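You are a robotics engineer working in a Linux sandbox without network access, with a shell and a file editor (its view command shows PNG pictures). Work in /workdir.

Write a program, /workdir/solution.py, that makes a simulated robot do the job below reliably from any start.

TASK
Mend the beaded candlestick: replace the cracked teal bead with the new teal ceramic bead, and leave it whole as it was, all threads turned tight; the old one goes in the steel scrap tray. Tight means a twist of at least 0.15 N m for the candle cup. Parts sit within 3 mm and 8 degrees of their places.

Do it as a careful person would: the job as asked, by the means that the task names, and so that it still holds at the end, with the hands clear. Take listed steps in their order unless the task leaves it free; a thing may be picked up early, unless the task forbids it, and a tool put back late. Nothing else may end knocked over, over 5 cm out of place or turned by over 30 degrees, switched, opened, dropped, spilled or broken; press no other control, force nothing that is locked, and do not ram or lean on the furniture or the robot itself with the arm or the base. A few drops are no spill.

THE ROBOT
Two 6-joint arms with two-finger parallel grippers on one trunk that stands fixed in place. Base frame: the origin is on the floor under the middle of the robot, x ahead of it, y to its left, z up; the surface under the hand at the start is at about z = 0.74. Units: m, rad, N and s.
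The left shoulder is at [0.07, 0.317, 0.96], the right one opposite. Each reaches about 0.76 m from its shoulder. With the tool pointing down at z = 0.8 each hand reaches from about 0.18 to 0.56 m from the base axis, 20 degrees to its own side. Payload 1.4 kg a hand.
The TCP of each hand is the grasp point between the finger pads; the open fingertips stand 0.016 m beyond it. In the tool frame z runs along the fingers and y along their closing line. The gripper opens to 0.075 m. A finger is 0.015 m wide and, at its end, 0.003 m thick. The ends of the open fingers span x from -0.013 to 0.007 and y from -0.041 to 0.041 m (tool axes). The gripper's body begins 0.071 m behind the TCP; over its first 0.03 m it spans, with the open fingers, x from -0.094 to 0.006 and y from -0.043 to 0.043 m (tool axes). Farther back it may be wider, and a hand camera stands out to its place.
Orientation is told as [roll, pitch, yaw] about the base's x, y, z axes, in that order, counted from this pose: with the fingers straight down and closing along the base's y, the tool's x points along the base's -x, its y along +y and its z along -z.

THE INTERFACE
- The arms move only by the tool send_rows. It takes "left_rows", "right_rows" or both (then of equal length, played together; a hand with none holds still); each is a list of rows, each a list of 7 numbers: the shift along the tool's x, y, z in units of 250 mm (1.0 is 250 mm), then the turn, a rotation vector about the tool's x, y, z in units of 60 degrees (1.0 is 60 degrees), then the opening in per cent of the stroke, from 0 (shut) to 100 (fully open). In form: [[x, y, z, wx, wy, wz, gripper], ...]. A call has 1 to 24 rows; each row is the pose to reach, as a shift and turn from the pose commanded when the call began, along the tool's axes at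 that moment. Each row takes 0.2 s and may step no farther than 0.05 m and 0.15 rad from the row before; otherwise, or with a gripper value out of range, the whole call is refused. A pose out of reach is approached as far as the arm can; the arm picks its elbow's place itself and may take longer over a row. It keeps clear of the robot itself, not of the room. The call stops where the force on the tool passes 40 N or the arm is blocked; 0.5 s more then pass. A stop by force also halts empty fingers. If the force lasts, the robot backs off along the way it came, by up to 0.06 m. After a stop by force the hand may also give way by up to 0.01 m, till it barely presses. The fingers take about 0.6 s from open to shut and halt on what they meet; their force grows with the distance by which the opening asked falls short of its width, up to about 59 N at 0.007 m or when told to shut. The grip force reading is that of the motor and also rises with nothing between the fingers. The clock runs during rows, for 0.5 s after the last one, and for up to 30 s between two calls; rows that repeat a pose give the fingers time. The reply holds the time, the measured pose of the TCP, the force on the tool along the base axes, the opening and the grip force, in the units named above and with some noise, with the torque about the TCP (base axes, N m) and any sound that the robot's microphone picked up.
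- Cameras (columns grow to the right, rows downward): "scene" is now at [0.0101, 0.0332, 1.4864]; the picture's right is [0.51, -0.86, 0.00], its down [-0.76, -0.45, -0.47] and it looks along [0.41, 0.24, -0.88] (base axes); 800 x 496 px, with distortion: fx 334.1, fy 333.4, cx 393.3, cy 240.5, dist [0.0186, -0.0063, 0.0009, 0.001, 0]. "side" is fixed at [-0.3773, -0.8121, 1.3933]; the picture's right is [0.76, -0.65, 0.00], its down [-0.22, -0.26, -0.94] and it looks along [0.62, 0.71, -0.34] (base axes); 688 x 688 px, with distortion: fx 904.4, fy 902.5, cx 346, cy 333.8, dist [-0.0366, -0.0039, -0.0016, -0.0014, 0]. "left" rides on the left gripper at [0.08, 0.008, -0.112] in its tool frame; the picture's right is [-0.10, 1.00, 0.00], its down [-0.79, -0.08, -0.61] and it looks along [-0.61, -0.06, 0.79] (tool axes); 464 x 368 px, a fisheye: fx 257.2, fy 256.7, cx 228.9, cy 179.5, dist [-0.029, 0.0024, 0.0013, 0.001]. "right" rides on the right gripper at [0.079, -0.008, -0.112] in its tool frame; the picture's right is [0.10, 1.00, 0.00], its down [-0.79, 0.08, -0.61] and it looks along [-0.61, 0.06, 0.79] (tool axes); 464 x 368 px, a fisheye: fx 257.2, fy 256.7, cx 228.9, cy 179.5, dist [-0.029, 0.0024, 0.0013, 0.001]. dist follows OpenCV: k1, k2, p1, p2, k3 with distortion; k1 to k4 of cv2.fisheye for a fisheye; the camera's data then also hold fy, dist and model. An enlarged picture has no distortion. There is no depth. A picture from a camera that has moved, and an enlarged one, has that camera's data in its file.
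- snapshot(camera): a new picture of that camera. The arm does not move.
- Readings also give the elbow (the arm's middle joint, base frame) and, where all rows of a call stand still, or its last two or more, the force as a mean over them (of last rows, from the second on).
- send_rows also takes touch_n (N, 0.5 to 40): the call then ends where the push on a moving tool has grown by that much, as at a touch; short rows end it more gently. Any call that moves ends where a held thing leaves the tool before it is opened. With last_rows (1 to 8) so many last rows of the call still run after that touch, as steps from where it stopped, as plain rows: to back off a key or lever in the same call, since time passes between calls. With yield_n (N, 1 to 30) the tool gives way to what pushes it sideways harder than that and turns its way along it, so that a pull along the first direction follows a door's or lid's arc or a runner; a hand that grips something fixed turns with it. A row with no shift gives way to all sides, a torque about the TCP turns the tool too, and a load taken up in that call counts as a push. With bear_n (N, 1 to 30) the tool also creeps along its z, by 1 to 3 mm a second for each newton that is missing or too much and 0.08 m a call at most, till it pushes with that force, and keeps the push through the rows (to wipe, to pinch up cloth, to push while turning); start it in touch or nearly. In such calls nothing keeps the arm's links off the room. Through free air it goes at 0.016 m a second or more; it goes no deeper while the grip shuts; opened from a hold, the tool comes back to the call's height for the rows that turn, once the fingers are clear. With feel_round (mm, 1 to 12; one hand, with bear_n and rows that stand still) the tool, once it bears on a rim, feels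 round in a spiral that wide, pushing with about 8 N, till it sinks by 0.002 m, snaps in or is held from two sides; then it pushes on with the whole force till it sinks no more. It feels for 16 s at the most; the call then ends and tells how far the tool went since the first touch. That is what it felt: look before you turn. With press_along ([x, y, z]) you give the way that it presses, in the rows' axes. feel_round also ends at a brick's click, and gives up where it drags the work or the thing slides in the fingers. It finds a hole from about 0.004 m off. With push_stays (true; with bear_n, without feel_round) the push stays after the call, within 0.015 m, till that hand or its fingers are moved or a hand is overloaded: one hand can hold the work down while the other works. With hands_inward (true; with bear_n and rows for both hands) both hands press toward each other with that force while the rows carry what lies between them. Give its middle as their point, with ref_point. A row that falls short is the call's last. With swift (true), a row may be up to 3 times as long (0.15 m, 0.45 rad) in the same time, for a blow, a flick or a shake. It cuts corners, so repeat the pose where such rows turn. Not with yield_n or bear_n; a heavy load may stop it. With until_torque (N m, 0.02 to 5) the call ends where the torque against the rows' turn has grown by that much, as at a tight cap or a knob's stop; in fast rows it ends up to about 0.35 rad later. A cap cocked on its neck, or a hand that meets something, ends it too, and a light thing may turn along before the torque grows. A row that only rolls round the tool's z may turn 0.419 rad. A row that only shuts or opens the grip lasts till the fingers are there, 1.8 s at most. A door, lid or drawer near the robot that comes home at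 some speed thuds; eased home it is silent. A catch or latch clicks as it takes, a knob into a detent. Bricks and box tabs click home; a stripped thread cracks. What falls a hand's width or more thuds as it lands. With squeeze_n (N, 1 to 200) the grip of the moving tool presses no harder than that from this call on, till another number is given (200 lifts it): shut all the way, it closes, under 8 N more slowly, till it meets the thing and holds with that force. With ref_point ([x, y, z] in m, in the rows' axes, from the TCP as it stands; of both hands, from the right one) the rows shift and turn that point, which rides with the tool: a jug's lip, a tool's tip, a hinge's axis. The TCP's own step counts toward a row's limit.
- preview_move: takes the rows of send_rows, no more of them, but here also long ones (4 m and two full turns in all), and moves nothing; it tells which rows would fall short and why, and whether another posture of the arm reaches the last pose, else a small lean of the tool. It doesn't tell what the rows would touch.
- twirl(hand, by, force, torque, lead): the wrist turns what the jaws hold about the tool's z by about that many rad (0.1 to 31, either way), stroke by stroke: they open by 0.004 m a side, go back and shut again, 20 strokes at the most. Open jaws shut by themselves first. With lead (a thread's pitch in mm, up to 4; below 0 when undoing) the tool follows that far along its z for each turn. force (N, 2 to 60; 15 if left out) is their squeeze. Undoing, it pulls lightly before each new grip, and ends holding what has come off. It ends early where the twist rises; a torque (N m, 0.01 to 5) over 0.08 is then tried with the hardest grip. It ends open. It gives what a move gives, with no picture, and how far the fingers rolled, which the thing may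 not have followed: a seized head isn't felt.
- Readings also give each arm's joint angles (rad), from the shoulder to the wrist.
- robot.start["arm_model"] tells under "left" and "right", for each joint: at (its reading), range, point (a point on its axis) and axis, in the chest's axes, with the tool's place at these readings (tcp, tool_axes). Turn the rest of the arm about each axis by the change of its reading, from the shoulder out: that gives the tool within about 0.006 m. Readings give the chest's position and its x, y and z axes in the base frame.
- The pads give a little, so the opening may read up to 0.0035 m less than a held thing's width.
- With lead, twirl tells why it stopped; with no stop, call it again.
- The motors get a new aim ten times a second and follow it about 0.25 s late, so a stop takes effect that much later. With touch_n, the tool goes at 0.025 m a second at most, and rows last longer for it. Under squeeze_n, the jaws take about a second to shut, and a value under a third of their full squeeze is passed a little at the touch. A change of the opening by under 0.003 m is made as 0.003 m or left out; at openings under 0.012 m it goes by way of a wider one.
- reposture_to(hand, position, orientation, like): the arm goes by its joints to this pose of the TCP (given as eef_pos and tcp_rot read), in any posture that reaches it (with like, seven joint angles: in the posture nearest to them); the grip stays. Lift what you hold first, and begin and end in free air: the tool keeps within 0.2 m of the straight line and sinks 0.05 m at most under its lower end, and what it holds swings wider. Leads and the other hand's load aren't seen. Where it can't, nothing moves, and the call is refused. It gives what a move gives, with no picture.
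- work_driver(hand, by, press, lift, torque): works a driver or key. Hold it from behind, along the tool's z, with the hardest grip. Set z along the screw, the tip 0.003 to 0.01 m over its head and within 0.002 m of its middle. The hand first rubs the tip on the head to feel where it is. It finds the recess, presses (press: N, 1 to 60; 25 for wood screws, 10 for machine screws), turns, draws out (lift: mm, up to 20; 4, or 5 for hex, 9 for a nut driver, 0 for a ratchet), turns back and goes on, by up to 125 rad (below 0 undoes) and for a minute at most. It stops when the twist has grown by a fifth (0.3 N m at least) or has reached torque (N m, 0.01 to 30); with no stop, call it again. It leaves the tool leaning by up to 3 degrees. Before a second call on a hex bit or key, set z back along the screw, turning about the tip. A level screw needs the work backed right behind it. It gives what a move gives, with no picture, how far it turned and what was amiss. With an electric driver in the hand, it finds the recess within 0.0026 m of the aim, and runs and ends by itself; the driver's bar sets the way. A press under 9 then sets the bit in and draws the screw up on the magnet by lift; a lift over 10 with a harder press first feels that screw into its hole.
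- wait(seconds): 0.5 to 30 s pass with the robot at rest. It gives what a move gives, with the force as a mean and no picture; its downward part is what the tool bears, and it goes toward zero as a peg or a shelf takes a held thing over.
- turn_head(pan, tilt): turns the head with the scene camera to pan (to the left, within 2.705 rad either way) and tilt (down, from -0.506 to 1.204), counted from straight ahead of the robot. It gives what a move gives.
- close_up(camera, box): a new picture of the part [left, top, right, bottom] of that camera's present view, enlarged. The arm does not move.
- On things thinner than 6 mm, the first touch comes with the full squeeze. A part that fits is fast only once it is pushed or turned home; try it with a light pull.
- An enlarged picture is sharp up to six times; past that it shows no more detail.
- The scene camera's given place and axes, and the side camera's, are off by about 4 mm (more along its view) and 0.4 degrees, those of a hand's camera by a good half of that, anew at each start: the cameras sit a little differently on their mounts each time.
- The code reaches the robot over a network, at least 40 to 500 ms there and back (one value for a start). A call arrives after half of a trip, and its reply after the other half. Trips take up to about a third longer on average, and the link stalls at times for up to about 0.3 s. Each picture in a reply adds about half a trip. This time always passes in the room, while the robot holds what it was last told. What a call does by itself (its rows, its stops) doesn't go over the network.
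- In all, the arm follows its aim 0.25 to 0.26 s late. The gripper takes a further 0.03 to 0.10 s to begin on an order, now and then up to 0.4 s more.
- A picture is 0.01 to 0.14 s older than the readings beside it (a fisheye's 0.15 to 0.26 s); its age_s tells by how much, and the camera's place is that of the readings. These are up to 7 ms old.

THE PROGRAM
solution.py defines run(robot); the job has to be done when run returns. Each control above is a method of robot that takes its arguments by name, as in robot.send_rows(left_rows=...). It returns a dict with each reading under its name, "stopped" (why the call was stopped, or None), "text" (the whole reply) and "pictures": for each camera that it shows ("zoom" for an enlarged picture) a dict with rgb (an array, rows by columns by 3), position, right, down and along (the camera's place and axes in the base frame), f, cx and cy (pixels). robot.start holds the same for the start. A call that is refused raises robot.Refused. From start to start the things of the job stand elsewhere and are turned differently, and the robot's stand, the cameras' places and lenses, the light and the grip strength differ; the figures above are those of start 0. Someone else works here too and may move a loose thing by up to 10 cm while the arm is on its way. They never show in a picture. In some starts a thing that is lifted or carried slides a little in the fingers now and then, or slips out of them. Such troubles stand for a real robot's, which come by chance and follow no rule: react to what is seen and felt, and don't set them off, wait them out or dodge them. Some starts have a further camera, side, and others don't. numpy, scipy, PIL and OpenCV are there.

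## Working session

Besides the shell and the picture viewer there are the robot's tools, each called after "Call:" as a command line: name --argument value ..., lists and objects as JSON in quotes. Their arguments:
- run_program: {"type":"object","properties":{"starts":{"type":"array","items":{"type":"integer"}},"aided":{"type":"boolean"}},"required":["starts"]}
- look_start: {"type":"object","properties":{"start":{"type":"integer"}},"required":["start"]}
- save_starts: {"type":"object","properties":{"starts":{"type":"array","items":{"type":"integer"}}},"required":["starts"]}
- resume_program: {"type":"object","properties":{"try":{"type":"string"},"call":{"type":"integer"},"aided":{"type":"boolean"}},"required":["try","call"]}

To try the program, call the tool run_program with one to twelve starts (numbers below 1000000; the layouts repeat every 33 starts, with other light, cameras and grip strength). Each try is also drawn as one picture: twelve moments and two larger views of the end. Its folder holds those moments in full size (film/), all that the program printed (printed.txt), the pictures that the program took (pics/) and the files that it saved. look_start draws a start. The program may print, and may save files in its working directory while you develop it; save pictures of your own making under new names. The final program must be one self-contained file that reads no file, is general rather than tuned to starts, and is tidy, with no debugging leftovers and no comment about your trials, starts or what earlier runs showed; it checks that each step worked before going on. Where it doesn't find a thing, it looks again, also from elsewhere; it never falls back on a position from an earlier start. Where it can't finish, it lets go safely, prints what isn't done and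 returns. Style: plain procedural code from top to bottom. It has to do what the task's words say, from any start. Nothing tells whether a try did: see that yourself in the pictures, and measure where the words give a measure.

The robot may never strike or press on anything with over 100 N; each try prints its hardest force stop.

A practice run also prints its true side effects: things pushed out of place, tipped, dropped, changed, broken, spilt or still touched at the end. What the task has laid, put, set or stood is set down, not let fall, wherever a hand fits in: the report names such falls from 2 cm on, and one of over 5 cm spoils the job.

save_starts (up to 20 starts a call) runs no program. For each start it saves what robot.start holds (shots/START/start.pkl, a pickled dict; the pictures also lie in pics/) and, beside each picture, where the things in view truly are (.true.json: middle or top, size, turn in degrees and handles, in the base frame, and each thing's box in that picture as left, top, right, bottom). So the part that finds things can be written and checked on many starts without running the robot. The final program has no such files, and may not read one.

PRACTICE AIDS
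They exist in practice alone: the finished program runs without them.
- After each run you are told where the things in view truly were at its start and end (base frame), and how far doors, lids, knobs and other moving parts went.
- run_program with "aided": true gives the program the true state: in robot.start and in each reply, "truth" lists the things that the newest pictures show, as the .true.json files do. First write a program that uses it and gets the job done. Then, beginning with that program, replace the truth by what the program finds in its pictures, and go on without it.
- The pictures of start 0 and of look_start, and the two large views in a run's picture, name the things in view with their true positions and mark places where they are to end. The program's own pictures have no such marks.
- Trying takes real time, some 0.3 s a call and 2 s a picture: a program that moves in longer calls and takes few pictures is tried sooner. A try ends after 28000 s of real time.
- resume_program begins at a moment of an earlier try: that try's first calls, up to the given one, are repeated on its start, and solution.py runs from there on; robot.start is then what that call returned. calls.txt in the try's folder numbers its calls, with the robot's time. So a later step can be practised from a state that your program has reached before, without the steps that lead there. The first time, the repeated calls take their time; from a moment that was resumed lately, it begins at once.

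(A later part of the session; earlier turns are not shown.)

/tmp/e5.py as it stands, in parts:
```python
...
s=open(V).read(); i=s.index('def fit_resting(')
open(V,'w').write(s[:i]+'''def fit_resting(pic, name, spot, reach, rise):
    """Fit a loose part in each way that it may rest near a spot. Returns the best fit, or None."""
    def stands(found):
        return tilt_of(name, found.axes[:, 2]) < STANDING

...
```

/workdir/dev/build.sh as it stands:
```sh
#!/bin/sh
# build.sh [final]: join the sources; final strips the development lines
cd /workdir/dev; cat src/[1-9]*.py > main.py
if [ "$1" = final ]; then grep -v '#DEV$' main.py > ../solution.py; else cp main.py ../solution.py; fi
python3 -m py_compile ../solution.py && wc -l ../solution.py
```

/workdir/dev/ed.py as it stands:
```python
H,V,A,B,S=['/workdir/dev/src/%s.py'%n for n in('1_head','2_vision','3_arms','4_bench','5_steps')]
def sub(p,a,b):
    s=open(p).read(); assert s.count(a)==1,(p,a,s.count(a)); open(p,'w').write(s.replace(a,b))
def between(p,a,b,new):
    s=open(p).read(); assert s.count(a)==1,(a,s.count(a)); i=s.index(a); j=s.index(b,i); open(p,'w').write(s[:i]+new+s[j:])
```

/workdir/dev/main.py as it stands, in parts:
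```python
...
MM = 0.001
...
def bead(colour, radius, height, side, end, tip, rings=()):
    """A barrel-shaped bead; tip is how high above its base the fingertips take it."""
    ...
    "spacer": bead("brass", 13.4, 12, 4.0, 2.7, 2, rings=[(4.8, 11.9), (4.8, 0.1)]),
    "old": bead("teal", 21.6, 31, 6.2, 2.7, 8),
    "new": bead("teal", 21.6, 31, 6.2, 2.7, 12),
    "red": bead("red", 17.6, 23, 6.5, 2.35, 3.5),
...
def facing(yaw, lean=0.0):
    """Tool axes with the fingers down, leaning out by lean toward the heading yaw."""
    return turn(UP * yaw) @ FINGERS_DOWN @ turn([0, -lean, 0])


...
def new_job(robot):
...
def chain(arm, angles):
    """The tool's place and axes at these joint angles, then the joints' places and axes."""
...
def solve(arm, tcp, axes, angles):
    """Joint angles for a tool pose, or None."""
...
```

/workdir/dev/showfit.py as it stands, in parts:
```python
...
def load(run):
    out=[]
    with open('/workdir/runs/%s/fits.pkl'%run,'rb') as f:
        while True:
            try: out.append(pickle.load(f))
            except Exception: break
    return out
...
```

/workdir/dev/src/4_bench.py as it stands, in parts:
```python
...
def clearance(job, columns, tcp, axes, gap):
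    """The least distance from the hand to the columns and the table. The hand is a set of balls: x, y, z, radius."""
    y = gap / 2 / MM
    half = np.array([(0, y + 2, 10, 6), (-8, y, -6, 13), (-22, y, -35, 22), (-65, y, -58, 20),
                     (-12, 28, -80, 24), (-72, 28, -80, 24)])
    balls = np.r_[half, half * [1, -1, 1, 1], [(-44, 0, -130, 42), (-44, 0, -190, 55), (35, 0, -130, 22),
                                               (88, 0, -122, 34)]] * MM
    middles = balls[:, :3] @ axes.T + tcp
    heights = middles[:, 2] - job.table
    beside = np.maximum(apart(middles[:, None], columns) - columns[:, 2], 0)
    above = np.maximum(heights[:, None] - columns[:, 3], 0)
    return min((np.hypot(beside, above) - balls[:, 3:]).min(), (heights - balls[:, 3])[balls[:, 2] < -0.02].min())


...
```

Call:
run_program --starts '[8,10,11,27,14,15,17,18]' --aided true

```text
start 8: the program ran to its end; ended at 959 s after 498 calls; force stops 0; side effects: none; picture: runs/028_start8/film.png
truly, at the start (base frame, m): candlestick foot middle [0.407, 0.029, 0.817], turned -52.0 degrees; blue ceramic bead middle [0.407, 0.029, 0.774], turned -52.0 degrees; brass spacer middle [0.407, 0.029, 0.793], turned -52.0 degrees; teal ceramic bead middle [0.291, 0.16, 0.755], turned -132.0 degrees; brass spacer middle [0.407, 0.029, 0.836], turned -52.0 degrees; red melon bead middle [0.407, 0.029, 0.853], turned -52.0 degrees; white ceramic bead middle [0.407, 0.029, 0.874], turned -52.0 degrees; candle cup middle [0.407, 0.029, 0.902], turned -52.0 degrees; cracked teal bead middle [0.407, 0.029, 0.814], turned -52.0 degrees; w scrap tray top [0.44, -0.15, 0.744], turned -90.0 degrees; steel scrap tray middle [0.44, -0.15, 0.75], turned -90.0 degrees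; leaflet middle [0.631, 0.089, 0.873], turned -88.0 degrees
truly, at the end (base frame, m): candlestick foot middle [0.408, 0.034, 0.817], turned -50.0 degrees; blue ceramic bead middle [0.408, 0.034, 0.774], turned -50.0 degrees; brass spacer middle [0.408, 0.034, 0.793], turned -51.0 degrees; teal ceramic bead middle [0.409, 0.035, 0.814], turned 108.0 degrees; brass spacer middle [0.409, 0.034, 0.836], turned -154.0 degrees; red melon bead middle [0.409, 0.035, 0.853], turned -92.0 degrees; white ceramic bead middle [0.409, 0.035, 0.874], turned -103.0 degrees; candle cup middle [0.408, 0.034, 0.902], turned 154.0 degrees; cracked teal bead middle [0.45, -0.16, 0.759], turned -137.0 degrees; w scrap tray top [0.44, -0.15, 0.744], turned -90.0 degrees
Looking again, because the cup part slipped out of the fingers.
Looking again, because the white part slipped out of the fingers.
Looking again, because the red part slipped out of the fingers.
Looking again, because the spacer part slipped out of the fingers.
Looking again, because the old part slipped out of the fingers.
Looking again, because the arm touched something on its way down.
Done: the new bead is on, the cup is tight and the cracked bead is in the tray.

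start 10: the program ran to its end; ended at 877 s after 472 calls; force stops 0; side effects: none; picture: runs/028_start10/film.png
truly, at the start (base frame, m): candlestick foot middle [0.479, 0.172, 0.817], turned -85.0 degrees; blue ceramic bead middle [0.479, 0.172, 0.774], turned -85.0 degrees; brass spacer middle [0.479, 0.172, 0.793], turned -85.0 degrees; teal ceramic bead middle [0.46, 0.345, 0.755], turned 85.0 degrees; brass spacer middle [0.479, 0.172, 0.836], turned -85.0 degrees; red melon bead middle [0.479, 0.172, 0.853], turned -85.0 degrees; white ceramic bead middle [0.479, 0.172, 0.874], turned -85.0 degrees; candle cup middle [0.479, 0.172, 0.902], turned -85.0 degrees; cracked teal bead middle [0.479, 0.172, 0.814], turned -85.0 degrees; w scrap tray top [0.54, -0.15, 0.744], turned -90.0 degrees; steel scrap tray middle [0.54, -0.15, 0.75], turned -90.0 degrees; leaflet middle [0.703, 0.197, 0.873], turned -76.0 degrees
truly, at the end (base frame, m): candlestick foot middle [0.479, 0.173, 0.817], turned -79.0 degrees; blue ceramic bead middle [0.479, 0.173, 0.774], turned -79.0 degrees; brass spacer middle [0.479, 0.173, 0.793], turned -79.0 degrees; teal ceramic bead middle [0.479, 0.173, 0.814], turned 29.0 degrees; brass spacer middle [0.479, 0.174, 0.836], turned 175.0 degrees; red melon bead middle [0.478, 0.174, 0.853], turned 152.0 degrees; white ceramic bead middle [0.479, 0.174, 0.874], turned -91.0 degrees; candle cup middle [0.479, 0.173, 0.902], turned -44.0 degrees; cracked teal bead middle [0.539, -0.146, 0.759], turned -33.0 degrees; w scrap tray top [0.54, -0.15, 0.744], turned -90.0 degrees
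Looking again, because the cup part slipped out of the fingers.
Looking again, because the white part slipped out of the fingers.
Looking again, because the red part slipped out of the fingers.
Looking again, because the spacer part slipped out of the fingers.
Looking again, because the old part slipped out of the fingers.
Done: the new bead is on, the cup is tight and the cracked bead is in the tray.

start 11: the program ran to its end; ended at 948 s after 496 calls; force stops 0; side effects: none; picture: runs/028_start11/film.png
truly, at the start (base frame, m): candlestick foot middle [0.483, 0.271, 0.817], turned -2.0 degrees; blue ceramic bead middle [0.483, 0.271, 0.774], turned -2.0 degrees; brass spacer middle [0.483, 0.271, 0.793], turned -2.0 degrees; teal ceramic bead middle [0.385, 0.203, 0.755], turned 93.0 degrees; brass spacer middle [0.483, 0.271, 0.836], turned -2.0 degrees; red melon bead middle [0.483, 0.271, 0.853], turned -2.0 degrees; white ceramic bead middle [0.483, 0.271, 0.874], turned -2.0 degrees; candle cup middle [0.483, 0.271, 0.902], turned -2.0 degrees; cracked teal bead middle [0.483, 0.271, 0.814], turned -2.0 degrees; w scrap tray top [0.466, 0.007, 0.744], turned -157.0 degrees; steel scrap tray middle [0.466, 0.007, 0.75], turned -157.0 degrees
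truly, at the end (base frame, m): candlestick foot middle [0.48, 0.275, 0.817], turned -3.0 degrees; blue ceramic bead middle [0.48, 0.275, 0.774], turned -3.0 degrees; brass spacer middle [0.48, 0.275, 0.793], turned -3.0 degrees; teal ceramic bead middle [0.48, 0.275, 0.814], turned 82.0 degrees; brass spacer middle [0.48, 0.275, 0.836], turned -15.0 degrees; red melon bead middle [0.48, 0.275, 0.853], turned 58.0 degrees; white ceramic bead middle [0.48, 0.275, 0.874], turned -173.0 degrees; candle cup middle [0.48, 0.275, 0.902], turned -164.0 degrees; cracked teal bead middle [0.466, 0.007, 0.759], turned 144.0 degrees; w scrap tray top [0.466, 0.007, 0.744], turned -157.0 degrees
Looking again, because the cup part slipped out of the fingers.
Looking again, because the white part slipped out of the fingers.
Looking again, because the red part slipped out of the fingers.
Looking again, because the spacer part slipped out of the fingers.
Looking again, because the old part slipped out of the fingers.
Looking again, because the red part is not where it was.
Done: the new bead is on, the cup is tight and the cracked bead is in the tray.

start 27: the program ran to its end; ended at 362 s after 179 calls; force stops 0; side effects: w stick cup on the floor; picture: runs/028_start27/film.png
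truly, at the start (base frame, m): candlestick foot middle [0.458, -0.021, 0.817], turned -124.0 degrees; blue ceramic bead middle [0.458, -0.021, 0.774], turned -124.0 degrees; brass spacer middle [0.458, -0.021, 0.793], turned -124.0 degrees; teal ceramic bead middle [0.543, 0.127, 0.755], turned 44.0 degrees; brass spacer middle [0.458, -0.021, 0.836], turned -124.0 degrees; red melon bead middle [0.458, -0.021, 0.853], turned -124.0 degrees; white ceramic bead middle [0.458, -0.021, 0.874], turned -124.0 degrees; candle cup middle [0.458, -0.021, 0.902], turned -124.0 degrees; cracked teal bead middle [0.458, -0.021, 0.814], turned -124.0 degrees; w scrap tray top [0.54, -0.2, 0.744], turned -90.0 degrees; steel scrap tray middle [0.54, -0.2, 0.75], turned -90.0 degrees
truly, at the end (base frame, m): candlestick foot middle [0.378, -0.084, 0.817], turned -123.0 degrees; blue ceramic bead middle [0.378, -0.084, 0.774], turned -123.0 degrees; brass spacer middle [0.378, -0.084, 0.793], turned -123.0 degrees; teal ceramic bead middle [0.543, 0.127, 0.755], turned 44.0 degrees; brass spacer middle [0.378, -0.084, 0.836], turned -123.0 degrees; red melon bead middle [0.378, -0.084, 0.853], turned -123.0 degrees; white ceramic bead middle [0.378, -0.084, 0.874], turned -123.0 degrees; candle cup middle [0.284, -0.721, 0.02], turned -46.0 degrees; cracked teal bead middle [0.378, -0.084, 0.814], turned -123.0 degrees; w scrap tray top [0.54, -0.2, 0.744], turned -90.0 degrees
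Looking again, because the cup part slipped out of the fingers.
Not done, because the cup part is nowhere to be seen: the cracked bead is not in the tray, the candlestick is not rebuilt with the new bead, the cup is not tight.

start 14: the program ran to its end; ended at 740 s after 429 calls; force stops 0; side effects: none; picture: runs/028_start14/film.png
truly, at the start (base frame, m): candlestick foot middle [0.355, 0.206, 0.817], turned -133.0 degrees; blue ceramic bead middle [0.355, 0.206, 0.774], turned -133.0 degrees; brass spacer middle [0.355, 0.206, 0.793], turned -133.0 degrees; teal ceramic bead middle [0.563, 0.272, 0.755], turned -18.0 degrees; brass spacer middle [0.355, 0.206, 0.836], turned -133.0 degrees; red melon bead middle [0.355, 0.206, 0.853], turned -133.0 degrees; white ceramic bead middle [0.355, 0.206, 0.874], turned -133.0 degrees; candle cup middle [0.355, 0.206, 0.902], turned -133.0 degrees; cracked teal bead middle [0.355, 0.206, 0.814], turned -133.0 degrees; w scrap tray top [0.46, 0.003, 0.744], turned -178.0 degrees; steel scrap tray middle [0.46, 0.003, 0.75], turned -178.0 degrees
truly, at the end (base frame, m): candlestick foot middle [0.354, 0.206, 0.817], turned -133.0 degrees; blue ceramic bead middle [0.354, 0.206, 0.774], turned -133.0 degrees; brass spacer middle [0.354, 0.206, 0.793], turned -133.0 degrees; teal ceramic bead middle [0.354, 0.206, 0.814], turned 27.0 degrees; brass spacer middle [0.354, 0.205, 0.836], turned 175.0 degrees; red melon bead middle [0.353, 0.206, 0.853], turned -37.0 degrees; white ceramic bead middle [0.354, 0.206, 0.874], turned 152.0 degrees; candle cup middle [0.354, 0.206, 0.902], turned 91.0 degrees; cracked teal bead middle [0.462, 0.002, 0.759], turned -86.0 degrees; w scrap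 tray top [0.461, 0.003, 0.744], turned -178.0 degrees
Looking again, because the cup part slipped out of the fingers.
Looking again, because the white part slipped out of the fingers.
Looking again, because the red part slipped out of the fingers.
Looking again, because the spacer part slipped out of the fingers.
Looking again, because the old part slipped out of the fingers.
Done: the new bead is on, the cup is tight and the cracked bead is in the tray.

start 15: the program ran to its end; ended at 423 s after 230 calls; force stops 0; side effects: w stick cracked on the floor; w stick cracked was dropped, not set down; picture: runs/028_start15/film.png
truly, at the start (base frame, m): candlestick foot middle [0.435, 0.149, 0.817], turned -60.0 degrees; blue ceramic bead middle [0.435, 0.149, 0.774], turned -60.0 degrees; brass spacer middle [0.435, 0.149, 0.793], turned -60.0 degrees; teal ceramic bead middle [0.376, 0.391, 0.755], turned -55.0 degrees; brass spacer middle [0.435, 0.149, 0.836], turned -60.0 degrees; red melon bead middle [0.435, 0.149, 0.853], turned -60.0 degrees; white ceramic bead middle [0.435, 0.149, 0.874], turned -60.0 degrees; candle cup middle [0.435, 0.149, 0.902], turned -60.0 degrees; cracked teal bead middle [0.435, 0.149, 0.814], turned -60.0 degrees; w scrap tray top [0.49, -0.05, 0.744], turned -90.0 degrees; steel scrap tray middle [0.49, -0.05, 0.75], turned -90.0 degrees; leaflet middle [0.703, 0.275, 0.873], turned -85.0 degrees
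truly, at the end (base frame, m): candlestick foot middle [0.422, 0.17, 0.817], turned -58.0 degrees; blue ceramic bead middle [0.422, 0.17, 0.774], turned -58.0 degrees; brass spacer middle [0.422, 0.17, 0.793], turned -58.0 degrees; teal ceramic bead middle [0.376, 0.391, 0.755], turned -55.0 degrees; brass spacer middle [0.471, 0.282, 0.746], turned -154.0 degrees; red melon bead middle [0.392, 0.052, 0.751], turned -58.0 degrees; white ceramic bead middle [0.536, 0.286, 0.749], turned -57.0 degrees; candle cup middle [0.343, 0.237, 0.76], turned -163.0 degrees; cracked teal bead middle [0.386, 0.625, 0.015], turned 121.0 degrees; w scrap tray top [0.49, -0.05, 0.744], turned -90.0 degrees
Looking again, because the cup part slipped out of the fingers.
Looking again, because the white part slipped out of the fingers.
Looking again, because the red part slipped out of the fingers.
Looking again, because the spacer part slipped out of the fingers.
Looking again, because the old part slipped out of the fingers.
Not done, because the old part is nowhere to be seen: the cracked bead is not in the tray, the candlestick is not rebuilt with the new bead, the cup is not tight.

start 17: the program ran to its end; ended at 539 s after 325 calls; force stops 0; side effects: w stick spacer on the floor; picture: runs/028_start17/film.png
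truly, at the start (base frame, m): candlestick foot middle [0.481, 0.241, 0.817], turned -70.0 degrees; blue ceramic bead middle [0.481, 0.241, 0.774], turned -70.0 degrees; brass spacer middle [0.481, 0.241, 0.793], turned -70.0 degrees; teal ceramic bead middle [0.38, 0.36, 0.755], turned -172.0 degrees; brass spacer middle [0.481, 0.241, 0.836], turned -70.0 degrees; red melon bead middle [0.481, 0.241, 0.853], turned -70.0 degrees; white ceramic bead middle [0.481, 0.241, 0.874], turned -70.0 degrees; candle cup middle [0.481, 0.241, 0.902], turned -70.0 degrees; cracked teal bead middle [0.481, 0.241, 0.814], turned -70.0 degrees; w scrap tray top [0.49, -0.05, 0.744], turned -90.0 degrees; steel scrap tray middle [0.49, -0.05, 0.75], turned -90.0 degrees
truly, at the end (base frame, m): candlestick foot middle [0.437, 0.228, 0.817], turned -69.0 degrees; blue ceramic bead middle [0.437, 0.228, 0.774], turned -68.0 degrees; brass spacer middle [0.437, 0.228, 0.793], turned -68.0 degrees; teal ceramic bead middle [0.437, 0.228, 0.814], turned 137.0 degrees; brass spacer middle [0.327, -0.662, 0.013], turned 94.0 degrees; red melon bead middle [0.372, 0.224, 0.754], turned 175.0 degrees; white ceramic bead middle [0.463, 0.313, 0.749], turned -70.0 degrees; candle cup middle [0.391, 0.129, 0.759], turned -83.0 degrees; cracked teal bead middle [0.493, -0.061, 0.759], turned 65.0 degrees; w scrap tray top [0.49, -0.05, 0.744], turned -90.0 degrees
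Looking again, because send_rows was refused: row 6 steps farther than a row can; nothing moved.
Looking again, because the white part slipped out of the fingers.
Looking again, because the red part slipped out of the fingers.
Looking again, because the spacer part slipped out of the fingers.
Looking again, because the old part slipped out of the fingers.
Not done, because no hand reaches the spacer part: the candlestick is not rebuilt with the new bead, the cup is not tight.

start 18: the program ran to its end; ended at 758 s after 448 calls; force stops 0; side effects: none; picture: runs/028_start18/film.png
truly, at the start (base frame, m): candlestick foot middle [0.47, 0.242, 0.817], turned -100.0 degrees; blue ceramic bead middle [0.47, 0.242, 0.774], turned -100.0 degrees; brass spacer middle [0.47, 0.242, 0.793], turned -100.0 degrees; teal ceramic bead middle [0.477, 0.099, 0.755], turned -128.0 degrees; brass spacer middle [0.47, 0.242, 0.836], turned -100.0 degrees; red melon bead middle [0.47, 0.242, 0.853], turned -100.0 degrees; white ceramic bead middle [0.47, 0.242, 0.874], turned -100.0 degrees; candle cup middle [0.47, 0.242, 0.902], turned -100.0 degrees; cracked teal bead middle [0.47, 0.242, 0.814], turned -100.0 degrees; w scrap tray top [0.49, -0.15, 0.744], turned -90.0 degrees; steel scrap tray middle [0.49, -0.15, 0.75], turned -90.0 degrees; leaflet middle [0.653, 0.172, 0.873], turned -89.0 degrees
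truly, at the end (base frame, m): candlestick foot middle [0.47, 0.242, 0.817], turned -109.0 degrees; blue ceramic bead middle [0.47, 0.242, 0.774], turned -109.0 degrees; brass spacer middle [0.47, 0.242, 0.793], turned -109.0 degrees; teal ceramic bead middle [0.47, 0.242, 0.814], turned -125.0 degrees; brass spacer middle [0.47, 0.241, 0.836], turned -175.0 degrees; red melon bead middle [0.47, 0.242, 0.853], turned -111.0 degrees; white ceramic bead middle [0.47, 0.241, 0.874], turned -79.0 degrees; candle cup middle [0.47, 0.242, 0.902], turned 17.0 degrees; cracked teal bead middle [0.495, -0.15, 0.759], turned -104.0 degrees; w scrap tray top [0.49, -0.15, 0.744], turned -90.0 degrees
Looking again, because the cup part slipped out of the fingers.
Looking again, because the white part slipped out of the fingers.
Looking again, because the red part slipped out of the fingers.
Looking again, because the spacer part slipped out of the fingers.
Looking again, because the old part slipped out of the fingers.
Done: the new bead is on, the cup is tight and the cracked bead is in the tray.
```

```bash
cd /workdir; grep -a -h "held thing left" runs/0*/log.txt | grep -a "^    #" | cut -c1-120 | head -40; echo; for f in runs/0*/log.txt; do n=$(grep -a -c "^    #.*held thing left" $f); d=$(grep -a -c "test drop" $f); [ $n -gt 0 ] && echo $f $n $d; done;  grep -a -B14 -A3 "refused" runs/028_start17/log.txt | cut -c1-200;  grep -a -B8 -A3 "touched something" runs/028_start8/log.txt | cut -c1-300; grep -a -B8 -A22 "red part is not" runs/028_start11/log.txt | cut -c1-200
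```

```text
    #267 t475 r p[378.9 -60.3 949.3] e[-43.   57.7   0.1] a15.8 y36 F[-2 -1  0] Tz0.06 g24.8/0  stopped in row 6 (right 
    #135 t249 l p[416.2 248.4 900.3] e[ -0.3  -0.5 -43.4] a0.0 y-8 F[ 0  0 -1] Tz0.02 g16.6/0  stopped in row 5 (left ha
    #178 t386 r p[429.8  25.  905.2] e[143.9 400.8 -45.2] a48.7 y41 F[0 1 0] Tz-0.02 g0.0/11  stopped in row 6 (right ha
    #150 t272 l p[289.9 143.6 934.5] e[ -0.1   0.2 -11.8] a0.1 y-35 F[-3  1 -1] Tz0.02 g30.3/0  stopped in row 9 (left h
    #371 t653 r p[375.8 -54.5 919.4] e[-38.3  48.8 -29.8] a16.9 y36 F[ 0 -1  1] Tz0.00 g14.6/0  stopped in row 5 (right 
    #268 t518 l p[396.   37.3 835.9] e[  37.4   10.9 -113.3] a33.9 y-38 F[-1  1  1] Tz0.00 g1.5/0  stopped in row 4 (lef
    #619 t1271 r p[376.7 -44.6 903.2] e[-73.4 146.6 -46. ] a8.3 y36 F[5 4 1] Tz0.00 g4.6/0  stopped in row 7 (right hand
    #1187 t2523 l p[385.  -15.8 847.7] e[  26.4  -42.2 -101.5] a33.6 y-43 F[ 3 -2  0] Tz0.01 g0.0/0  stopped in row 5 (l
    #1391 t2962 l p[384.  -14.4 851.1] e[ 25.4 -40.9 -98.1] a34.1 y-43 F[-3  3 -1] Tz0.02 g1.0/0  stopped in row 5 (left
    #245 t493 l p[265.3 178.9 857.6] e[-136.1   29.5  -78. ] a0.1 y-100 F[ 1 -2  0] Tz0.01 g21.2/0  stopped in row 5 (le

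runs/018_start13/log.txt 1 0
runs/018_start2/log.txt 1 0
runs/018_start25/log.txt 1 0
runs/018_start3/log.txt 1 0
runs/018_start7/log.txt 1 0
runs/027_start10/log.txt 4 5
runs/027_start12/log.txt 1 4
   top cup [ -0.2   -0.27 148.5 ] expected 147.9
   is cup score 0.65 colour 1.00
    #103 t198 l p[435.9 227.1 920.8] e[-0.6  0.5 -0.4] a0.2 y-114 F[-1  0  1] Tz-0.03 g47.3/0   
    #104 t199 l p[436.3 226.9 920.9] e[ 0.4 -0.2  0.1] a0.4 y-114 F[0 0 0] Tz0.02 g28.6/53 {'squeeze_n': 50}  
unscrew 11 148.50 True
    #105 t205 l p[435.6 227.1 921.1] e[-0.8  0.2 -0.4] a0.2 y92 F[5 0 2] Tz-0.05 g28.6/53 {'until_torque': 0.08}  
    #106 t206 l p[436.5 226.4 927.5] e[ 1.  -0.7 -0.6] a0.0 y92 F[-1  0 -2] Tz-0.03 g28.6/53   
      TRUE candle cup [0.438 0.228 0.914] tilt 0 yaw 37.0
   held cup [ 0.  -0.5 32.9] was [-0.2  0.3 32.8] tilt [-0.6 -0.4]
   is cup score 0.64 colour 1.00
   stick [435.3 226.3 739.5] 0.68
   over [1.7 0.1 1.1]
    #108 t208 l p[435.  227.2 944.1] e[-1.6  0.8 -0.7] a0.1 y92 F[ 1  0 -2] Tz0.00 g28.6/53   
== set cup left [390. 125. 740.] [-0.49  0.  ]
!! MISHAP send_rows was refused: row 6 steps farther than a row can; nothing moved
    #109 t209 l p[435.8 226.9 950.3] e[ 0.8 -0.3  0.5] a0.0 y92 F[-3  0 -3] Tz-0.01 g28.6/53   
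== set cup left [390. 125. 740.] [-0.49  0.  ]
    #110 t214 l p[389.5 123.7 876. ] e[-0.5 -1.3  3.2] a0.4 y-28 F[ 4 -2 -1] Tz-0.02 g28.6/53   
== set cup left [405. 170. 741.] [ 0.84 -0.6 ]
    #347 t659 l p[420.1 195.5 831.3] e[ 0.8  0.9 -2.9] a0.4 y42 F[-4  1  0] Tz-0.01 g45.9/53   
    #348 t661 l p[410.7 175.5 834.7] e[ 1.3  0.6 -0.4] a0.9 y48 F[-3  1 -1] Tz0.02 g45.9/53   
      TRUE candle cup [0.409 0.176 0.832] tilt 39 yaw 167.0
   held cup [-12.5   0.1  12.5] was [-12.7  -0.9  12.8] tilt [-23.5 -27.1]
   is cup score 0.62 colour 1.00
    #350 t664 l p[408.1 174.4 772.8] e[-2.  -1.6  1.3] a0.6 y48 F[-1  0  0] Tz-0.03 g45.9/52   
    #351 t665 l p[409.6 175.5 763.5] e[-0.5 -0.5  0.9] a0.4 y48 F[-3  0  2] Tz0.00 g45.9/53   ['the left forearm leant on something, up to 8 N']
!! MISHAP the arm touched something on its way down
== set cup left [360. 185. 741.] [ 0.43 -0.6 ]
    #352 t670 l p[367.4 188.5 832.5] e[ 1.5  0.8 -2.6] a0.7 y25 F[-3  0  0] Tz-0.01 g45.9/53   
      TRUE candle cup [0.364 0.191 0.829] tilt 39 yaw 144.0
    #295 t578 l p[446.6 201.8 812. ] e[0.6 0.8 0.4] a0.2 y-14 F[ 0  0 -2] Tz-0.03 g46.8/0   
== pick red left [450. 200. 742.] [-0.25  0.  ] [0. 0. 1.]
    #296 t582 l p[449.9 200.7 821.6] e[-0.1  0.7  1. ] a0.2 y-15 F[-4  1  0] Tz-0.04 g52.6/0   
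      TRUE red melon bead [0.406 0.241 0.751] tilt 0 yaw 9.0
   rests red [ 0.99 -0.11 -0.03] s0.11 h0.00 | [-0.91  0.39 -0.14] s0.10 h0.01 | [-0.89  0.44 -0.12] s0.09 h0.04 | [-0.89  0.44 -0.12] s0.08 h0.04 || up s0.05 h0.01
   is red score 0.11 colour 0.00
   rests red [-0.31  0.94 -0.11] s0.23 h0.50 | [0.88 0.48 0.03] s0.13 h0.20 | [0.88 0.48 0.03] s0.14 h0.19 | [0.88 0.48 0.04] s0.14 h0.18 || up s0.07 h0.02
   is red score 0.23 colour 0.00
!! MISHAP the red part is not where it was
    #299 t590 l p[ 149.8  527.2 1001.3] e[-0.3 -2.8 -0.4] a0.1 y0 F[1 1 1] Tz0.00 g52.6/0   
survey real 609 cpu 41
spot stick [429.3 313.2 741.5] 0.56 0.62 1
spot tray [465.4   2.4 741.6] 20.0 0.98
   rests cup [-0.    0.01  1.  ] s0.64 h0.00 | [0.05 0.33 0.94] s0.39 h0.00 | [ 0.55  0.77 -0.32] s0.40 h0.00 | [ 0.54  0.77 -0.33] s0.40 h0.00 || up s0.64 h0.00
   is cup score 0.64 colour 1.00
spot cup [352. 416. 742.] 1 [352.1 416.1 741.6]
   rests white [0. 0. 1.] s0.78 h0.50 | [ 0.6   0.8  -0.07] s0.76 h0.00 | [ 0.8   0.6  -0.07] s0.76 h0.00 | [ 0.82  0.57 -0.06] s0.75 h0.00 || up s0.78 h0.50
   is white score 0.78 colour 0.96
spot white [510. 467. 742.] 1 [510.1 467.5 741.7]
   rests old [0. 0. 1.] s0.71 h0.50 | [ 0.97 -0.02 -0.26] s0.67 h0.00 | [ 0.98 -0.01 -0.19] s0.65 h0.00 | [ 0.98 -0.02 -0.19] s0.65 h0.00 || up s0.71 h0.50
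   is old score 0.71 colour 0.96
spot old [472.   9. 744.] 1 [466.2   1.1 744.1]
   rests red [-0. -0.  1.] s0.74 h0.50 | [ 0.82  0.5  -0.28] s0.67 h0.00 | [ 0.85  0.5  -0.18] s0.62 h0.00 | [ 0.85  0.5  -0.17] s0.61 h0.00 || up s0.74 h0.50
   is red score 0.74 colour 0.97
spot red [409. 236. 742.] 2 [404.8 235.5 741.4]
== pick red left [405. 236. 742.] [-0.98 -0.15] [0. 0. 1.]
    #307 t606 l p[407.5 236.2 819.2] e[ 1.8  2.1 -2.2] a0.3 y-57 F[ 1 -1  1] Tz0.00 g52.6/0   
   rests red [ 0. -0.  1.] s0.58 h0.45 | [0.9  0.44 0.03] s0.32 h0.04 | [0.9  0.44 0.02] s0.31 h0.03 | [0.89 0.45 0.02] s0.31 h0.04 || up s0.58 h0.45
   is red score 0.58 colour 0.99
   at [409.2 244.  742.2] [ 0. -0.  1.]
    #309 t608 l p[407.8 240.8 818.5] e[-2.3 -1.8 -0.8] a0.1 y-56 F[ 0 -2  0] Tz-0.01 g52.6/0   
```

```bash
cd /workdir; cat > dev/slides.py <<'EOF'
import re,sys,glob,numpy as np
for run in sys.argv[1:]:
    out=[];cur=None;drop=False;on='?'
    for l in open(run+'/log.txt',errors='ignore'):
        m=re.match(r'== (pick|take off) (\w+)',l)
        if m: cur=m.group(2); on=m.group(1)[0]
        if 'test drop' in l: out.append('(t)')
        m=re.match(r'\s+held (\w+) \[(.*?)\] was \[(.*?)\] tilt \[(.*?)\]',l)
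        if m:
            a,b=[np.array(x.split(),float) for x in m.group(2,3)]; d=a-b
            if np.linalg.norm(d)>2.6: out.append('%s/%s[%.0f,%.0f]'%(m.group(1),on,d[0],d[2]))
        if l.startswith('    #') and 'held thing left' in l: out.append('**%s/%s**'%(cur,on))
        m=re.search(r"squeeze_n': (\d+)",l)
        if m and cur and cur!='cup': sq=m.group(1)
    n=sum(l.startswith(('== pick','== take off')) for l in open(run+'/log.txt',errors='ignore'))
    print(run.split('/')[-1],'N',globals().get('sq'),'carries',n,' '.join(out))
EOF
python3 dev/slides.py $(ls -d runs/01[5-9]_* runs/02[0-3]_* runs/02[78]_* | while read d; do [ -f $d/log.txt ] && echo $d; done) | cut -c1-260
```

```text
015_start1 N None carries 0 
016_start0 N None carries 0 
016_start1 N None carries 0 
016_start16 N None carries 0 
016_start23 N None carries 0 
016_start28 N None carries 0 
016_start7 N None carries 0 
017_start0 N 30 carries 10 spacer/t[1,-2]
017_start1 N 30 carries 11 
017_start16 N 30 carries 10 
017_start7 N 30 carries 1 
018_start13 N 20 carries 9 spacer/t[2,-2] **old/p**
018_start2 N 30 carries 4 white/t[-1,3] **red/t**
018_start25 N 30 carries 6 **new/p**
018_start27 N 30 carries 12 
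018_start28 N 20 carries 12 red/t[7,4]
018_start3 N 20 carries 5 **old/t**
018_start30 N 20 carries 36 old/p[-3,0] old/p[-2,-0]
018_start4 N 30 carries 10 
018_start5 N 30 carries 0 
018_start6 N 20 carries 18 
018_start7 N 20 carries 13 **old/p**
018_start9 N 20 carries 0 
019_start6 N 20 carries 0 
020_start13 N 20 carries 0 
020_start25 N 20 carries 0 
020_start28 N 20 carries 0 
020_start7 N 20 carries 0 
021_start25 N 20 carries 13 
021_start3 N 20 carries 13 
021_start30 N 40 carries 11 spacer/t[2,-2]
021_start7 N 40 carries 10 spacer/p[-2,-2]
022_start13 N 40 carries 10 white/t[-2,2]
022_start2 N 40 carries 10 cup/p[1,7]
022_start25 N 40 carries 11 new/p[1,-3]
022_start28 N 40 carries 11 new/p[-2,-1] cup/p[-2,1]
022_start3 N 40 carries 11 
022_start5 N 40 carries 13 old/p[-1,3] white/p[-1,3]
022_start6 N 40 carries 10 
022_start9 N 40 carries 11 
023_start0 N 40 carries 34 (t) (t) (t) (t) (t)
023_start27 N 40 carries 9 (t) (t) (t) (t) (t) old/p[-2,2]
023_start4 N 40 carries 21 (t) (t) (t) (t) (t) red/p[2,3]
023_start5 N 40 carries 24 (t) (t) (t) (t) (t) red/p[-3,-0] white/p[-2,3] white/p[-2,3]
027_start0 N 40 carries 15 (t) (t) (t) (t) (t) white/p[-2,2]
027_start10 N 40 carries 70 (t) (t) (t) (t) (t) **old/p** old/p[-2,-2] old/p[-2,-2] **old/p** old/p[-1,3] old/p[-2,3] old/p[-1,3] old/p[-2,-2] **old/p** **old/p**
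027_start11 N 40 carries 1 (t)
027_start12 N 40 carries 17 (t) (t) (t) (t) old/p[2,1] **new/p**
027_start27 N 40 carries 2 (t)
027_start8 N 40 carries 1 (t)
028_start10 N 40 carries 14 (t) (t) (t) (t) (t) old/p[-0,4] white/p[-3,2]
028_start11 N 40 carries 15 (t) (t) (t) (t) (t)
028_start14 N 40 carries 15 (t) (t) (t) (t) (t)
028_start15 N 40 carries 5 (t) (t) (t) (t) (t)
028_start17 N 40 carries 7 (t) (t) (t) (t)
028_start18 N 40 carries 13 (t) (t) (t) (t) (t) spacer/p[-2,4] spacer/p[2,-3] spacer/p[1,-3]
028_start27 N 40 carries 1 (t)
028_start8 N 40 carries 14 (t) (t) (t) (t) (t)
```

```bash
cd /workdir; grep -a -n "TRUE brass spacer hi\|^spot spacer\|MISHAP\|STUCK\|^== \|is spacer" runs/028_start17/log.txt | tail -32 | cut -c1-140; python3 - <<'EOF'
import sys,glob,pickle,types,numpy as np
sys.path.insert(0,'/workdir/dev')
import main as M
np.set_printoptions(suppress=True,precision=3)
st=pickle.load(open(sorted(glob.glob('/workdir/shots/*/start.pkl'))[0],'rb'))
job=M.new_job(types.SimpleNamespace(start=st)); arm=job.arms[0]
for tw,lean in ((0,0),(0,-.6),(1.2,-.6),(1.5,0)):
    tcp=np.array([.38,.3,.76]); ax=M.facing(tw,lean); q=M.solve(arm,tcp,ax,[0,.6,1.6,.9,1.57,tw]); p,R,pts,_=M.chain(arm,q)
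    print(tw,lean,q,'\n',(pts[2:]-p)@R, pts[2:].round(3).tolist())
EOF
```

```text
501:spot spacer [362. 114. 740.] 6 None
503:   is spacer score 0.37 colour 0.00
504:spot spacer [481. 283. 740.] 6 None
506:   is spacer score 0.29 colour 0.00
507:spot spacer [345. 213. 740.] 6 None
509:   is spacer score 0.50 colour 0.00
510:spot spacer [742. -58. 740.] 6 None
513:   is spacer score 0.13 colour 0.03
514:spot spacer [425. 396. 740.] 6 None
516:   is spacer score 0.11 colour 0.00
517:spot spacer [574. 396. 740.] 6 None
519:   is spacer score 0.20 colour 0.00
520:spot spacer [331. 236. 740.] 6 None
522:   is spacer score 0.26 colour 0.00
523:spot spacer [427. -89. 740.] 6 None
526:   is spacer score 0.10 colour 0.00
527:spot spacer [332. 397. 740.] 6 None
529:   is spacer score 0.39 colour 0.00
530:spot spacer [420. -23. 740.] 6 None
532:   is spacer score 0.38 colour 0.00
533:spot spacer [420. -87. 740.] 6 None
535:   is spacer score 0.20 colour 0.00
536:spot spacer [470.  34. 740.] 6 None
538:   is spacer score 0.36 colour 0.00
539:spot spacer [639. 110. 740.] 6 None
542:   is spacer score 0.54 colour 1.00
543:spot spacer [742. -58. 740.] 1 [742.3 -60.3 739.3]
544:== pick old left [437.  76. 740.] [0.27 0.  ] [0. 0. 1.]
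558:== set old left [485. -56. 742.] [-0.7   0.45]
568:== pick new left [380. 361. 740.] [0.19 0.  ] [0. 0. 1.]
581:== put on new
615:!! STUCK no hand reaches the spacer part
0 0 [0.    0.643 1.912 0.587 1.571 0.   ] 
 [[ 0.142 -0.    -0.411]
 [-0.044 -0.    -0.24 ]
 [-0.083  0.    -0.166]
 [-0.044 -0.    -0.131]] [[0.238, 0.3, 1.171], [0.424, 0.3, 1.0], [0.463, 0.3, 0.926], [0.424, 0.3, 0.891]]
0 -0.6 [0.    1.223 1.067 1.451 1.571 0.   ] 
 [[ 0.206 -0.    -0.21 ]
 [-0.044 -0.    -0.24 ]
 [-0.083  0.    -0.166]
 [-0.044 -0.    -0.131]] [[0.328, 0.3, 1.05], [0.552, 0.3, 0.934], [0.543, 0.3, 0.85], [0.49, 0.3, 0.843]]
1.2 -0.6 [-0.319  0.945  1.629  0.979  1.12   0.786] 
 [[ 0.173  0.118 -0.311]
 [-0.021 -0.023 -0.233]
 [-0.072 -0.028 -0.166]
 [-0.044 -0.    -0.131]] [[0.282, 0.373, 1.115], [0.455, 0.431, 0.94], [0.462, 0.433, 0.857], [0.42, 0.403, 0.843]]
1.5 0 [-0.135  0.54   2.1    0.501  1.571  1.365] 
 [[-0.009  0.167 -0.426]
 [-0.044 -0.    -0.24 ]
 [-0.052 -0.039 -0.166]
 [-0.044 -0.    -0.131]] [[0.214, 0.321, 1.186], [0.383, 0.344, 1.0], [0.422, 0.349, 0.926], [0.383, 0.344, 0.891]]
```

```bash
cd /workdir; cat > /tmp/e8.py <<'EOF'
import sys; sys.path.insert(0,'/workdir/dev')
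from ed import *
sub(H,'"old": bead("teal", 21.6, 31, 6.2, 2.7, 8)','"old": bead("teal", 21.6, 31, 6.2, 2.7, 6)')
sub(H,'"new": bead("teal", 21.6, 31, 6.2, 2.7, 12)','"new": bead("teal", 21.6, 31, 6.2, 2.7, 7)')
sub(B,'''[(-44, 0, -130, 42), (-44, 0, -190, 55), (35, 0, -130, 22),
                                               (88, 0, -122, 34)]] * MM''','''[(-44, 0, -130, 42), (-44, 0, -190, 55), (-44, 0, -245, 50),
                                               (35, 0, -130, 22), (88, 0, -122, 34)]] * MM''')
EOF
python3 /tmp/e8.py; sed -i "s/^DROPS=.*/DROPS={}/" dev/dbg.py; sh dev/build.sh
```

```text
1621 ../solution.py
```

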